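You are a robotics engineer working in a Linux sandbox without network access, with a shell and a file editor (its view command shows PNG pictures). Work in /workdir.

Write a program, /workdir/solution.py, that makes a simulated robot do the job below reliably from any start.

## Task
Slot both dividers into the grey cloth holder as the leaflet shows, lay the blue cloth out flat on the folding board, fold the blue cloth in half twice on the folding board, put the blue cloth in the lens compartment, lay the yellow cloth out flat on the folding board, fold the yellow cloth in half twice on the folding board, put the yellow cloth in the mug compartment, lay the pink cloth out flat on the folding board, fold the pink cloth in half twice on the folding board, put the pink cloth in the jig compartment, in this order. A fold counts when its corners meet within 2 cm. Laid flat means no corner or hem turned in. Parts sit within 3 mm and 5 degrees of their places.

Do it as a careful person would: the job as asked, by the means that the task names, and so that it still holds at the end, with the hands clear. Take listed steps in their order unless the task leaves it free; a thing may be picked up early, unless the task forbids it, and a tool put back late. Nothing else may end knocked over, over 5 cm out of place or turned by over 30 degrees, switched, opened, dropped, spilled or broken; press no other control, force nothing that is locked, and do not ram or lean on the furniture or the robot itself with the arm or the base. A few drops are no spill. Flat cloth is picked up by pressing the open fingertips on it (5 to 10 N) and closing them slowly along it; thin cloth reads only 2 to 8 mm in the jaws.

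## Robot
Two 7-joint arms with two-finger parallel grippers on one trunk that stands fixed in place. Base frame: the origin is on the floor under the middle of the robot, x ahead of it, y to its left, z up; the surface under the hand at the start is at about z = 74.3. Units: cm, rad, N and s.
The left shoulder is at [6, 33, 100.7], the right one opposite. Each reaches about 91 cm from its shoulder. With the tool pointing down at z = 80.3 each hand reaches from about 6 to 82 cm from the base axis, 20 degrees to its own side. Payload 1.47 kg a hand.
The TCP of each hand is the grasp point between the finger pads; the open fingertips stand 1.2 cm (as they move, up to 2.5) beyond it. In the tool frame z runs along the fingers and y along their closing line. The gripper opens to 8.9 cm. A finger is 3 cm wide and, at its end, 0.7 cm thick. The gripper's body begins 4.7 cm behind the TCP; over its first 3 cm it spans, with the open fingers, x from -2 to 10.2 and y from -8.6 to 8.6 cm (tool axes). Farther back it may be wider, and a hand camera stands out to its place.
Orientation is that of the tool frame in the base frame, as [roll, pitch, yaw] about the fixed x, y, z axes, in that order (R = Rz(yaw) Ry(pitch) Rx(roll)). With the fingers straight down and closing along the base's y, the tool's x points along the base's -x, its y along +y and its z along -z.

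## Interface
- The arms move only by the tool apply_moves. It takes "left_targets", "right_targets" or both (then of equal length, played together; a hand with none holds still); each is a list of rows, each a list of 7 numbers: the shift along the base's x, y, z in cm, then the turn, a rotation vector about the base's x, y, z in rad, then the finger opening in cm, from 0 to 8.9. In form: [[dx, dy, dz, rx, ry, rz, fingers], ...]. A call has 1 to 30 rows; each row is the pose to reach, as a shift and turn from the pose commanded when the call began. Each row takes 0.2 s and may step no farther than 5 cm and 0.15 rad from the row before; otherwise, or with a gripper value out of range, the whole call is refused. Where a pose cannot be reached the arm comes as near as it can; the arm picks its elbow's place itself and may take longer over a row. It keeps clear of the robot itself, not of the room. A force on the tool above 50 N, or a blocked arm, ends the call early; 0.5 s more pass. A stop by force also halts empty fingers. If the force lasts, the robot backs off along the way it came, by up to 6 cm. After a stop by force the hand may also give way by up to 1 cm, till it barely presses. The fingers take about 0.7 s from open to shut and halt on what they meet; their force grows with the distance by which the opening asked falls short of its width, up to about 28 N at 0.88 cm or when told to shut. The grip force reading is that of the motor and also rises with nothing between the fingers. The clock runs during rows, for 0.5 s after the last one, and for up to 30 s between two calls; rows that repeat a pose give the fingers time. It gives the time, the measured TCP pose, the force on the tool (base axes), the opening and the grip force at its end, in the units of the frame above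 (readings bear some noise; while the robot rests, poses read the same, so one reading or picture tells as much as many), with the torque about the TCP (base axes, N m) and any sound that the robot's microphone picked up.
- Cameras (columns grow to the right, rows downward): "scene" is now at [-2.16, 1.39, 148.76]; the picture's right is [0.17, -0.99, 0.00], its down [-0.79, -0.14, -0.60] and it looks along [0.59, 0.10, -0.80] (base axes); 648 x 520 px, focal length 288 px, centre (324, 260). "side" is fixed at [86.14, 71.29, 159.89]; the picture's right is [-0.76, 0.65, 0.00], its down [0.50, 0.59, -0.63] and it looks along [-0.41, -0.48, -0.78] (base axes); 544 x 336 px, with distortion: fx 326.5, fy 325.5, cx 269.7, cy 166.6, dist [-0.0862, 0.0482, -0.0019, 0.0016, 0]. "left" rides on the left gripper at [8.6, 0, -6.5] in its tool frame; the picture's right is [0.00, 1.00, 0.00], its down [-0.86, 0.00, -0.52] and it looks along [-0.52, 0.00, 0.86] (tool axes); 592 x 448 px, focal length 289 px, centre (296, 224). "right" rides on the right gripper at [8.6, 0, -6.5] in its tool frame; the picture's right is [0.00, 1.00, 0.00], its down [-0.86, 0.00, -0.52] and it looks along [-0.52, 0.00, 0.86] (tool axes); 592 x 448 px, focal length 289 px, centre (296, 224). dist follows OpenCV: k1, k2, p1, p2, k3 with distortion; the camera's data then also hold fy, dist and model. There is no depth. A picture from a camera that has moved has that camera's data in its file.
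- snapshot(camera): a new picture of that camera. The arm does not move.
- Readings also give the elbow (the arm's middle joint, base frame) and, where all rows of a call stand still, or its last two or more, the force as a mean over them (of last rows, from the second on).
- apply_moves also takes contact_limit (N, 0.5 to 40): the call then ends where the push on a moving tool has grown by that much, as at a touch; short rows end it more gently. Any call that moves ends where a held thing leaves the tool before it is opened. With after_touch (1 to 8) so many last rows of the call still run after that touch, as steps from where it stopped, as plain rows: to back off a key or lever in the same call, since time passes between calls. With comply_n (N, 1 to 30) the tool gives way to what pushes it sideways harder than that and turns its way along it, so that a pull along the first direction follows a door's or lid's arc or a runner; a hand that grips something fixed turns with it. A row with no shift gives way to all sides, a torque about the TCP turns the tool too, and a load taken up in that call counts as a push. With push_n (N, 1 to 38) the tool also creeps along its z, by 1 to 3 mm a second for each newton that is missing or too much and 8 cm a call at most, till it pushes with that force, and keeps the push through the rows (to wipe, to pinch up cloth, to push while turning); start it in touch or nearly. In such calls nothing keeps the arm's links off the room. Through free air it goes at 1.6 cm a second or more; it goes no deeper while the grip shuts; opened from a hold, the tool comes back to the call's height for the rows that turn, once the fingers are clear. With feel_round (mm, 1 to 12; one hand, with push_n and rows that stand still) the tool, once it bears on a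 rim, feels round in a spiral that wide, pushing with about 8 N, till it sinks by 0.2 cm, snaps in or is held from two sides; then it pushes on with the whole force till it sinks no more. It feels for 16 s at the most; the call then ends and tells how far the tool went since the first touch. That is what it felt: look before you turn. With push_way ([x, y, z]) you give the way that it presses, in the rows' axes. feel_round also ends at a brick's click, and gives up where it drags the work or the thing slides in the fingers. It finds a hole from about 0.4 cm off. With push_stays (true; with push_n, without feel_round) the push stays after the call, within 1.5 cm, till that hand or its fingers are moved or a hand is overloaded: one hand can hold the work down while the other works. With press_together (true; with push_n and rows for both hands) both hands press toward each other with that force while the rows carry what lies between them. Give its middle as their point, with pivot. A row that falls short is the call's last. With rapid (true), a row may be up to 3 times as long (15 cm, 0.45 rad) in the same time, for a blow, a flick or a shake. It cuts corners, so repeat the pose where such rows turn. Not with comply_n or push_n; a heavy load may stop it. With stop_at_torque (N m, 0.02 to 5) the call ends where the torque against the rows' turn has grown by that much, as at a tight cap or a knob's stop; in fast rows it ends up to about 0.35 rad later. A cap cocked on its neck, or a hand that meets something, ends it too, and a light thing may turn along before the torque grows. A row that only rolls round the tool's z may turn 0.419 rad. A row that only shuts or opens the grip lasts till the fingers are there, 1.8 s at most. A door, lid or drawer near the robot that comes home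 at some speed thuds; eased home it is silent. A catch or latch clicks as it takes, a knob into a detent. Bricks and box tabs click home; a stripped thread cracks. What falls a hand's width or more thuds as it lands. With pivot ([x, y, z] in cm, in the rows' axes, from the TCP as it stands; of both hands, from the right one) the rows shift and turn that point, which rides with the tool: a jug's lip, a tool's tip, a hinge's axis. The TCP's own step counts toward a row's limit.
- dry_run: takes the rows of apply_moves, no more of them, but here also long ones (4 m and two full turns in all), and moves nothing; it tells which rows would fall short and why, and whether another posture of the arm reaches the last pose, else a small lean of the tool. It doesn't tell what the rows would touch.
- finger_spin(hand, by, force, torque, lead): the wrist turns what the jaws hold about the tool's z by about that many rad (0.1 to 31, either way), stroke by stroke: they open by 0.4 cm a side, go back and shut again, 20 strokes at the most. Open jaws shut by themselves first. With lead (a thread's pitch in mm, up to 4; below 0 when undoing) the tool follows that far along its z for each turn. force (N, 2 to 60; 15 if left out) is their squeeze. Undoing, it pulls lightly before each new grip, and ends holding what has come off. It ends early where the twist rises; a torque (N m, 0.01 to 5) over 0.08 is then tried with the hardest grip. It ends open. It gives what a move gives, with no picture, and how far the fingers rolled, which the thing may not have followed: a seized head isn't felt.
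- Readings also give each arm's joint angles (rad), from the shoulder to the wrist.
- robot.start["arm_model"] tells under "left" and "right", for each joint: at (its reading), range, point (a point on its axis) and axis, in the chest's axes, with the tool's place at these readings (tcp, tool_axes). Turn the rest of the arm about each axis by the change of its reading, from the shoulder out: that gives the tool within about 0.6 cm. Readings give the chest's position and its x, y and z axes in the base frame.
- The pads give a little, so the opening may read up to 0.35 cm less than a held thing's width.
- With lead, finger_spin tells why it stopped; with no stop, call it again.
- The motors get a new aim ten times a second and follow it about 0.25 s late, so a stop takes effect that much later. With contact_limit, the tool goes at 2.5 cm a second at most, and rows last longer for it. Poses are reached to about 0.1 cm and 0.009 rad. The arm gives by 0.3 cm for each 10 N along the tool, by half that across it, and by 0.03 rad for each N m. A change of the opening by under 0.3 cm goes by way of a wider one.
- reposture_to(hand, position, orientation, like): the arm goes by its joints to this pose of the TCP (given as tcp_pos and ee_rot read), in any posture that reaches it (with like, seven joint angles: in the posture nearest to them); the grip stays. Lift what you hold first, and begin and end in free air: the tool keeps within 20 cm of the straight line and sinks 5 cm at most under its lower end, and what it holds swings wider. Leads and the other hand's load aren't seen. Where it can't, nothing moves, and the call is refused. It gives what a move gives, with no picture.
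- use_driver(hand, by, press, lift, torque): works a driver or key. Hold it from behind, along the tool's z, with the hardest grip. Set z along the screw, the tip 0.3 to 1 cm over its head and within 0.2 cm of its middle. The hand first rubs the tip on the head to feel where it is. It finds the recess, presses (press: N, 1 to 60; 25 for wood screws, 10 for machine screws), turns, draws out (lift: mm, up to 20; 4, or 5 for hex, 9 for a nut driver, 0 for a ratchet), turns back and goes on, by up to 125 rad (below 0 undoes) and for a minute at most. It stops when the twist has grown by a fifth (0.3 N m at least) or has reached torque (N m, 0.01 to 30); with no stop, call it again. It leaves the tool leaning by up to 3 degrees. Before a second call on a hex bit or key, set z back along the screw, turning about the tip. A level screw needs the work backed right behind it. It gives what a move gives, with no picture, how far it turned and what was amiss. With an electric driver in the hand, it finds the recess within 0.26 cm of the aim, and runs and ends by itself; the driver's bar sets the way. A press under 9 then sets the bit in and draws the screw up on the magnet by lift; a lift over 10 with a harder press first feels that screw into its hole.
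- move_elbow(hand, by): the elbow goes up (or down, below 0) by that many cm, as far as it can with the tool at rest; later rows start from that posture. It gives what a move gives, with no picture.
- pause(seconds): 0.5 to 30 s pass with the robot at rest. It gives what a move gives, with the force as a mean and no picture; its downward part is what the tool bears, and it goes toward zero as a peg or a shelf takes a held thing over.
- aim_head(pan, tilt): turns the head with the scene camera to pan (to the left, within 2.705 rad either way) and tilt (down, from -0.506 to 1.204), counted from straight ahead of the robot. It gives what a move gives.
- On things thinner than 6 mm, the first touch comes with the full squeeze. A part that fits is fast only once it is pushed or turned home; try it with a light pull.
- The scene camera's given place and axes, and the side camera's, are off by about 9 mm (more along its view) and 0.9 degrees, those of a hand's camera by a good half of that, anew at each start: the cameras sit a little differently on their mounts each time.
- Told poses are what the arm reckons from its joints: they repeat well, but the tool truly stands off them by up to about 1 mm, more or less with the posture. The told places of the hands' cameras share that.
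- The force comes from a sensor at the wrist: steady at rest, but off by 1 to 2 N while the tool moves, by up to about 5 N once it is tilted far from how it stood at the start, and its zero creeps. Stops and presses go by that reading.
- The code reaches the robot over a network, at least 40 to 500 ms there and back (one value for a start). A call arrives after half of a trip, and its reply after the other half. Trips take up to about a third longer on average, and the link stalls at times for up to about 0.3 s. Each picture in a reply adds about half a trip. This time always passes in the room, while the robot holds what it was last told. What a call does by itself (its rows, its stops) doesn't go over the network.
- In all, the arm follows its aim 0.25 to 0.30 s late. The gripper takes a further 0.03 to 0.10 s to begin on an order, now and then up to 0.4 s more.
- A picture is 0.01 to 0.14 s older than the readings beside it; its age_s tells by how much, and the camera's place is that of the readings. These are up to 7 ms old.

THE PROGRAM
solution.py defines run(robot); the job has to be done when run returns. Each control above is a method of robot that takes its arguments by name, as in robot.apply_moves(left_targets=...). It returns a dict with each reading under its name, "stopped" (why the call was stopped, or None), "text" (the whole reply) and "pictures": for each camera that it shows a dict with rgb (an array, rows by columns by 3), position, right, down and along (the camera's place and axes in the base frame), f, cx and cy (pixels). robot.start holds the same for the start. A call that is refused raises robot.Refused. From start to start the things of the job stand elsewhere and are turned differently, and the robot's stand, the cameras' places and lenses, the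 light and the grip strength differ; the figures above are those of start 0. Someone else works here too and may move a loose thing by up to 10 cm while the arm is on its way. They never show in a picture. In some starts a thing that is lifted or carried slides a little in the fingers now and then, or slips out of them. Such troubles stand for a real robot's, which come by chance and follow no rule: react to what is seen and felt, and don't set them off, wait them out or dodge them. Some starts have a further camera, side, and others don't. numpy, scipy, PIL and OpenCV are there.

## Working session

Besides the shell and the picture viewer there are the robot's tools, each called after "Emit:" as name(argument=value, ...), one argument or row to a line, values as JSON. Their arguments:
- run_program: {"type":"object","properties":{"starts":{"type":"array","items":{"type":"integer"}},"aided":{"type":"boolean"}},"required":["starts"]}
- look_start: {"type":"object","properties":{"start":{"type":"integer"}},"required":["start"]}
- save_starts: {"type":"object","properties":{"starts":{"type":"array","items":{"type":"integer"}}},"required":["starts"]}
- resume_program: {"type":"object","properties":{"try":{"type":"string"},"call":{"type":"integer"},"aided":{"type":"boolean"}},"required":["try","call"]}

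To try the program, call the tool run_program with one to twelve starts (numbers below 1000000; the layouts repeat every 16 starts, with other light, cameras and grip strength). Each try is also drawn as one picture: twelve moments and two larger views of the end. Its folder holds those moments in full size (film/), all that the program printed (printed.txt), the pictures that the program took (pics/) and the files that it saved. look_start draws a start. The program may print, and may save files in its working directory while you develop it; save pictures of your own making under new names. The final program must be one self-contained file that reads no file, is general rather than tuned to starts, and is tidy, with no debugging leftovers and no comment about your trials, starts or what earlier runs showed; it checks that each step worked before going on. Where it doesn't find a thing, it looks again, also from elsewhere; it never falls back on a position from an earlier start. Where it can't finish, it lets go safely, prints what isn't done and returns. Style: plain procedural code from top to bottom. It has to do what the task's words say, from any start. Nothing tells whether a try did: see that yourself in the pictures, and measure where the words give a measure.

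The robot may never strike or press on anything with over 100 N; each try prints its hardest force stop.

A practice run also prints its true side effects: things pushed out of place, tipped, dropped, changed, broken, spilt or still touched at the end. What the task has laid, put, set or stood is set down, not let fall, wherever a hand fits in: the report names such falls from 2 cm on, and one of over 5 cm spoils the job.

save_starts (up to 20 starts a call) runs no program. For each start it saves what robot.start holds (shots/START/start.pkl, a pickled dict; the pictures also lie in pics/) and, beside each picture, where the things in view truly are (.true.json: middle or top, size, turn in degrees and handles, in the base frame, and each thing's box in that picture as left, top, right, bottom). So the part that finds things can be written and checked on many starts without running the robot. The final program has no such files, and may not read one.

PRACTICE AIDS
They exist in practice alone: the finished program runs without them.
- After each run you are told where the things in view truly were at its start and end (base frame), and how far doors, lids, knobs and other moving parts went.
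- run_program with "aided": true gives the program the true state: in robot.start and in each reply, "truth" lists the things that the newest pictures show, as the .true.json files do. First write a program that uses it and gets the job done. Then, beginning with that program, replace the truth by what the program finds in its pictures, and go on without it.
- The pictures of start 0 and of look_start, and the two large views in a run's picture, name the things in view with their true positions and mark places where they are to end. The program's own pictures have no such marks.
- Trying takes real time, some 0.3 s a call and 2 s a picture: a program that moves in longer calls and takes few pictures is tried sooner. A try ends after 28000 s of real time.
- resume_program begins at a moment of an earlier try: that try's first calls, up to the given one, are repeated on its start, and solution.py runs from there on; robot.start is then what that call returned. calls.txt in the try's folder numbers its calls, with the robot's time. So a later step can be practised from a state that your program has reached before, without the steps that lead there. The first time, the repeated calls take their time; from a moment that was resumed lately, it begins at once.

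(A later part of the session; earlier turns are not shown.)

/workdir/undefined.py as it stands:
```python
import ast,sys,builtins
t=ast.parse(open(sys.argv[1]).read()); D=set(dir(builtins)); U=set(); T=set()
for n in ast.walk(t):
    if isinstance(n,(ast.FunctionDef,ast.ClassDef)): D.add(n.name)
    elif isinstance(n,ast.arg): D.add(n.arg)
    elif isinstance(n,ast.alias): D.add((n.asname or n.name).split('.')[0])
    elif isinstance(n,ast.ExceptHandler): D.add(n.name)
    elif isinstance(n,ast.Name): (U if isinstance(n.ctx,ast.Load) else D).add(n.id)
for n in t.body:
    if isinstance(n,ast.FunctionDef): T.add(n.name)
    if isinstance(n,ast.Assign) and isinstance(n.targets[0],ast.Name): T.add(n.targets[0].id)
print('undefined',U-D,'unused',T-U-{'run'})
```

View /workdir/view/a.png

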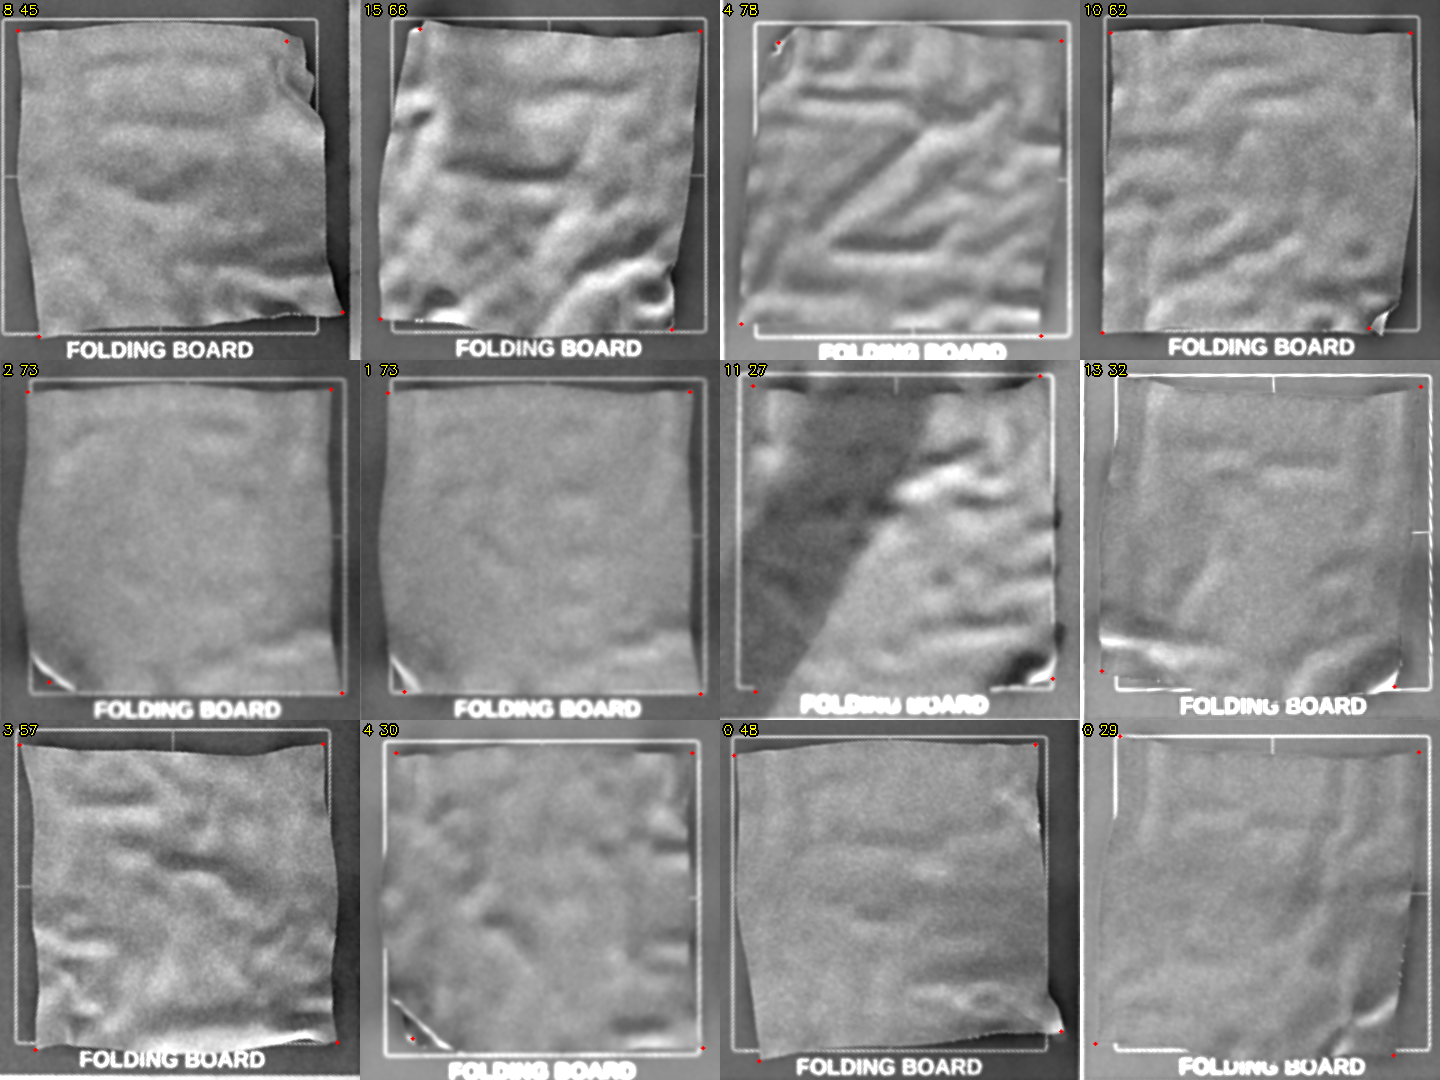

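```bash
cd /workdir; ls; wc -l src/*; cat mk.sh; nproc
```

```text
__pycache__
af.py
all.py
at.sh
cc.py
colstat.py
d1.py
d2.py
d3.py
d40.py
d40b.py
ed.py
exp
f1.py
f2.py
first.py
flat.py
flat2.py
kn.py
last.sh
lg.py
looks.py
m39.py
marks.py
mk.py
mk.sh
mont.py
off.py
pics
pics.py
pid.py
pp.py
res.py
runs
s36.py
s38.py
s40.py
seq.py
shape.py
shots
solution.py
src
src_017
src_018
src_025
src_035
src_036
src_038
src_040
st.py
stages.py
start0
t1.py
t2.py
t3.py
t4.py
t5.py
t_cal.py
t_cal2.py
undefined.py
view
zoom.py
zz.py
  114 src/00_head.py
  125 src/10_motion.py
   89 src/20_camera.py
  216 src/30_survey.py
  203 src/40_dividers.py
  130 src/45_outline.py
  408 src/50_cloth.py
  201 src/60_fold.py
   44 src/99_run.py
 1530 total
#!/bin/bash
cd /workdir; cat src/*.py exp/dbg.py "$@" > solution.py; python3 -m py_compile solution.py; python3 undefined.py solution.py; date
2
```

```bash
cd /workdir; cat src/00_head.py src/10_motion.py src/20_camera.py
```

```text
"""Slot two dividers into the cloth holder, then lay out, fold and stow three cloths.

A hand pose is the vector (x, y, z, yaw, lean x, lean y, opening): the place of the shut
fingertips, the direction in which the hand camera stands out, the angle by which the
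fingers point away from straight down, and the finger opening. Units are cm, rad and N.
"""
import contextlib
import itertools

import cv2
import numpy as np
from scipy.ndimage import gaussian_filter1d, maximum_filter1d
from scipy.optimize import least_squares
from scipy.spatial.transform import Rotation

# The robot.
HANDS = ("left", "right")
SIDE = {"left": 1, "right": -1}
OTHER = {"left": "right", "right": "left"}
TIP = 2.45              # shut fingertips beyond the TCP
WIDE = 8.9              # full finger opening
FINGER = 3.0            # width of a finger
FINGER_LINK = 5.5       # the fingers swing on links this long, and so draw back as they open
HAND_LENGTH = 27.15     # fingertips to wrist, along the tool
WRIST_OFFSET = 7.6      # tool axis to wrist
ARM_LENGTH = 64.9       # shoulder to wrist, stretched
HANDS_APART = 13.0      # least distance between the shut hands
PLATFORM = 16.1         # front edge of the plate that the arms stand on
DOWN = [0, 0, -1]
CAMERA_AT = np.array([8.6, 0.0, -6.5 - TIP])    # from the fingertips, in tool axes

# The things.
WORK_LEVEL = 74.3       # rough height of the work surface, till it has been touched
BOARD = 32.0
BOARD_THICK = 0.3
CLOTH = 26.0
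GRID = 13.23            # spacing of the white lines on the folding board
HOLDER = 34.2
HOLDER_FLOOR = 0.1      # above the top of the board
DIVIDER_LENGTH = 33.8
DIVIDER_THICK = 0.4
DIVIDER_HEIGHT = 4.5
BITE = 4.7              # from a cloth's edge to the inner finger, for a pinch
INSET = 1.6             # from the other edge to the middle of the fingers
HANG = 23.0             # of a cloth, below the fingers that hold its hem
OVERHANG = 1.8          # of a cloth over the table's edge, to be gripped flat there
SCOOP_ROLL = 0.62       # of the hand that grips it there
SCOOP_DEPTH = 2.5       # from the cloth's edge to those fingertips
FLAP = 3.4              # how far beyond the fingertips that edge falls when they let it go
DIP = 0.11              # tilt at which a divider's first end goes into its slot
SLOTS = {"green": np.pi / 2, "orange": 0.0}     # in the leaflet's order, as yaw in the holder
SEARCH_PLACES = [(0, 0, 0), (0, 32, 0), (20, 32, 0), (0, 55, 0), (0, -37, 0), (20, 0, 0)]       # round the board
LABELS = {"blue": (-8.6, 8.6, 0), "yellow": (-8.6, -8.6, 0), "pink": (8.6, 8.6, 0)}
HUES = {"blue": (214, 22), "yellow": (46, 15), "pink": (350, 22), "green": (137, 28), "orange": (21, 10)}
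TINTS = {"blue": (-1, 0, 1), "yellow": (0.4, 0.6, -1.2), "pink": (1, -1.5, 0.5)}      # weights of red, green, blue


class Unfinished(Exception):
    """A step of the job could not be completed."""


# ---------------------------------------------------------------- geometry

def unit(v):
    return np.asarray(v, float) / max(np.linalg.norm(v), 1e-9)


def heading(angle):
    return np.array([np.cos(angle), np.sin(angle)])


def bearing(v):
    return np.arctan2(v[1], v[0])


def wrapped(angle, near=0.0, period=2 * np.pi):
    return near + (angle - near + period / 2) % period - period / 2


def from_frame(frame, points):
    """Base coordinates of points given in a level frame (x, y, z, yaw)."""
    return Rotation.from_euler("z", frame[3]).apply(np.array(points, float)) + frame[:3]


def into_frame(frame, points):
    return Rotation.from_euler("z", -frame[3]).apply(np.array(points, float) - frame[:3])


def pose(xy, z, yaw, lean=(0.0, 0.0), opening=0.0):
    return np.array([xy[0], xy[1], z, yaw, lean[0], lean[1], opening], float)


def changed(q, xy=None, z=None, yaw=None, lean=None, opening=None, by=None):
    q = np.array(q, float)
    for where, value in ((slice(0, 2), xy), (2, z), (3, yaw), (slice(4, 6), lean), (6, opening)):
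        if value is not None:
            q[where] = value
    if by is not None:
        q[:len(by)] += by
    return q


def tool_axes(q):
    turn = Rotation.from_rotvec([q[5], -q[4], 0]) * Rotation.from_euler("z", q[3])
    return turn.as_matrix() * [1, -1, -1]


def pose_of(tip, axes, near_yaw, opening):
    down = axes[:, 2]
    lean = unit(down[:2]) * np.arctan2(np.hypot(*down[:2]), -down[2])
    out = Rotation.from_rotvec([-lean[1], lean[0], 0]).apply(axes[:, 0].copy())
    return pose(tip, tip[2], wrapped(bearing(out), near_yaw), lean, opening)


# ---------------------------------------------------------------- moving

def connect(robot):
    """The record of all that is known of the robot and the things."""
    start = robot.start
    job = {"robot": robot, "pose": {}, "aim": {}, "shoulder": {}, "mount": {}}
    job["opening"] = {h: min(start[h + "_opening"], WIDE) for h in HANDS}
    for hand in HANDS:
        joint = np.array(start["arm_model"][hand]["point"][0])
        job["shoulder"][hand] = start["chest position"] + joint @ np.array(start["chest axes"])
    take_readings(job, start)
    return job


def take_readings(job, reply):
    job["reply"] = reply
    for hand in HANDS:
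        axes = Rotation.from_euler("xyz", reply[hand + "_ee_rot"]).as_matrix()
        tip = reply[hand + "_tcp_pos"] + TIP * axes[:, 2]
        near = azimuth(job, hand, tip) + SIDE[hand] * reply[hand + "_joint angles"][6]
        job["pose"][hand] = pose_of(tip, axes, near, job["opening"][hand])
    return reply


def azimuth(job, hand, point):
    """Direction from the shoulder to a point: the yaw at which the wrist is in mid range."""
    return bearing(np.asarray(point)[:2] - job["shoulder"][hand][:2])


def stretch(job, hand, q):
    """Distance from the shoulder to the wrist at a pose."""
    down = tool_axes(q)[:, 2]
    span = q[:3] - HAND_LENGTH * down - job["shoulder"][hand]
    along = span @ down
    return np.hypot(along, np.linalg.norm(span - along * down) - WRIST_OFFSET)


def within_reach(job, hand, q):
    """The pose, leaning no more than the arm needs to get there."""
    q = np.array(q, float)
    for _ in range(25):
        if stretch(job, hand, q) < ARM_LENGTH - 2.5:
            break
        q[4:6] += 0.03 * heading(azimuth(job, hand, q))
    return q


def fell_short(reply):
    return bool(reply["stopped"]) or "out of reach" in reply["text"]


def send(job, rows, **options):
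    for hand in rows:
        job["opening"][hand] = rows[hand][-1][6]
        job["aim"].pop(hand, None)
    targets = {h + "_targets": np.array(rows[h], float).tolist() for h in rows}
    return take_readings(job, job["robot"].apply_moves(**targets, **options))


def row_between(start, end):
    first, last = tool_axes(start), tool_axes(end)
    shift = end[:3] - start[:3] - TIP * (last - first)[:, 2]
    return [*shift, *Rotation.from_matrix(last @ first.T).as_rotvec(), np.clip(end[6], 0, WIDE)]


def commanded(job, hand):
    """The pose that the hand was last told to take, as far as that is known."""
    return job["aim"].get(hand, job["pose"][hand])


def move(job, ways, step=4.3, turn=0.13, hold=0, **options):
    """Take each hand through its poses, in time with the other. True if it got to the end."""
    ways = {h: np.vstack([commanded(job, h), way]) for h, way in ways.items()}
    legs = np.diff(np.array(list(ways.values())), axis=1)
    counts = np.maximum(np.linalg.norm(legs[..., :3], axis=2) / step,
                        np.linalg.norm(legs[..., 3:6], axis=2) / turn).max(axis=0)
    times = [i + k / n for i, n in enumerate(counts.astype(int) + 1) for k in range(1, n + 1)]
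    times += times[-1:] * hold
    for part in np.array_split(times, (len(times) + 29) // 30):
        poses = {h: np.transpose([np.interp(part, range(len(way)), c) for c in way.T]) for h, way in ways.items()}
        rows = {h: [row_between(commanded(job, h), q) for q in poses[h]] for h in ways}
        if fell_short(send(job, rows, **options)):
            return False
        for hand in ways:
            lag = job["pose"][hand] - poses[hand][-1]
            if np.abs(lag[:3]).max() < 0.25 and np.abs(lag[3:6]).max() < 0.025:
                job["aim"][hand] = poses[hand][-1] + 0.4 * lag
    return True


def set_fingers(job, hands, opening, rows=1, **options):
    """Open or shut the fingers evenly over some rows, with the arms at rest."""
    steps = {h: np.linspace(job["opening"][h], opening, rows + 1)[1:] for h in hands}
    return send(job, {h: [[0] * 6 + [w] for w in steps[h]] for h in hands}, **options)


def force_on(job, hand):
    return np.array(job["reply"][hand + "_wrist_force"])


def touch_down(job, hand, lowest, force=3.0, step=0.25):
    """Lower the hand till it meets something. The fingertips' height then, or None."""
    if move(job, {hand: changed(commanded(job, hand), z=lowest)}, step=step, contact_limit=force):
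        return None
    return job["pose"][hand][2]


def rise(job, hands, z, **options):
    move(job, {h: changed(commanded(job, h), z=max(z, job["pose"][h][2])) for h in hands}, **options)


def untwist(job, hand):
    """Bring an arm that has wound itself up back to its plain posture, with the hand where it is."""
    joints = job["reply"][hand + "_joint angles"]
    if abs(joints[2]) > 1.2 or abs(joints[4]) > 1.2:
        q = job["pose"][hand]
        ahead = azimuth(job, hand, q)
        like = [ahead, 0, 0, joints[3], 0, abs(joints[5]), SIDE[hand] * (q[3] - ahead)]
        with contextlib.suppress(job["robot"].Refused):
            take_readings(job, job["robot"].reposture_to(
                hand=hand, position=job["reply"][hand + "_tcp_pos"], orientation=job["reply"][hand + "_ee_rot"],
                like=[float(angle) for angle in like]))
            job["aim"].pop(hand, None)


# ---------------------------------------------------------------- seeing

def photo(job, camera):
    return dict(job["robot"].snapshot(camera=camera)["pictures"][camera], camera=camera)


def mounted(picture, mounts):
    """The picture with its camera's place and axes corrected for how it sits on its mount."""
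    mount = mounts.get(picture["camera"], np.zeros(6))
    axes = np.column_stack([picture["right"], picture["down"], picture["along"]])
    return dict(picture, eye=picture["position"] + axes @ mount[:3],
                axes=axes @ Rotation.from_rotvec(mount[3:6]).as_matrix())


def look(job, camera):
    return mounted(photo(job, camera), job["mount"])


def project(view, points):
    local = (np.asarray(points, float) - view["eye"]) @ view["axes"]
    return local[..., :2] / np.maximum(local[..., 2:], 1e-3) * view["f"] + [view["cx"], view["cy"]] - 0.5


def rays(view, pixels):
    flat = (np.asarray(pixels, float) + 0.5 - [view["cx"], view["cy"]]) / view["f"]
    return np.concatenate([flat, np.ones_like(flat[..., :1])], axis=-1) @ view["axes"].T


def on_level(view, pixels, z):
    way = rays(view, pixels)
    return view["eye"] + way * (z - view["eye"][2]) / way[..., 2:]


def in_picture(view, pixels, margin=2):
    size = np.array(view["rgb"].shape[1::-1])
    return np.all((pixels >= margin) & (pixels <= size - 1 - margin), axis=-1)


def level_grid(low, high, z, per_cm):
    """Points of a level rectangle, with x along the columns and y along the rows."""
    xs, ys = np.meshgrid(*(np.arange(a, b, 1 / per_cm) for a, b in zip(low, high)))
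    return np.dstack([xs, ys, np.full_like(xs, z)])


def resample(view, image, points):
    """What an image of this view shows at a grid of points, and which of them it shows."""
    pixels = np.clip(project(view, points), -9, 9999).astype(np.float32)
    return cv2.remap(image, pixels[..., 0], pixels[..., 1], cv2.INTER_LINEAR), in_picture(view, pixels)


def viewing_pose(job, hand, target, height, yaw, slant):
    """A pose whose camera looks down on the target past the open fingers, as steeply as it can."""
    target = np.asarray(target, float)[:3]
    outward = heading(azimuth(job, hand, target))
    for more in np.arange(0, 0.8, 0.04):
        q = pose((0, 0), 0, yaw, 0.33 * heading(yaw) + slant + more * outward, WIDE)
        axes = tool_axes(q)
        q[:3] = target - axes @ (height * np.array([-np.sin(0.33), 0, np.cos(0.33)]) + CAMERA_AT)
        if stretch(job, hand, q) < ARM_LENGTH - 3:
            break
    return q


def look_at(job, hand, target, height=34.0, yaw=None, slant=(0.0, 0.0)):
    ahead = azimuth(job, hand, target)
    yaw = ahead if yaw is None else wrapped(yaw, ahead)
    move(job, {hand: viewing_pose(job, hand, target, height, yaw, slant)}, hold=2)
    return look(job, hand)


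def colourfulness(view, colour):
    """Per pixel, the saturation if the hue is that of the named colour, and else zero."""
    hue, spread = HUES[colour]
    hsv = cv2.cvtColor(cv2.GaussianBlur(view["rgb"].astype(np.float32), (0, 0), 0.7), cv2.COLOR_RGB2HSV)
    near = np.abs(wrapped(hsv[..., 0], hue, 360) - hue) < spread
    return hsv[..., 1] * near * (hsv[..., 2] > 20)


def patches(mask, least):
    """Outlines of a mask's patches of at least so many pixels, the largest first."""
    found = cv2.findContours(mask.astype(np.uint8), cv2.RETR_EXTERNAL, cv2.CHAIN_APPROX_NONE)[0]
    return sorted((c[:, 0] for c in found if cv2.contourArea(c) >= least), key=cv2.contourArea, reverse=True)


def middle_of(outline):
    moments = cv2.moments(np.asarray(outline, np.float32))
    return np.array([moments["m10"], moments["m01"]]) / moments["m00"]
```

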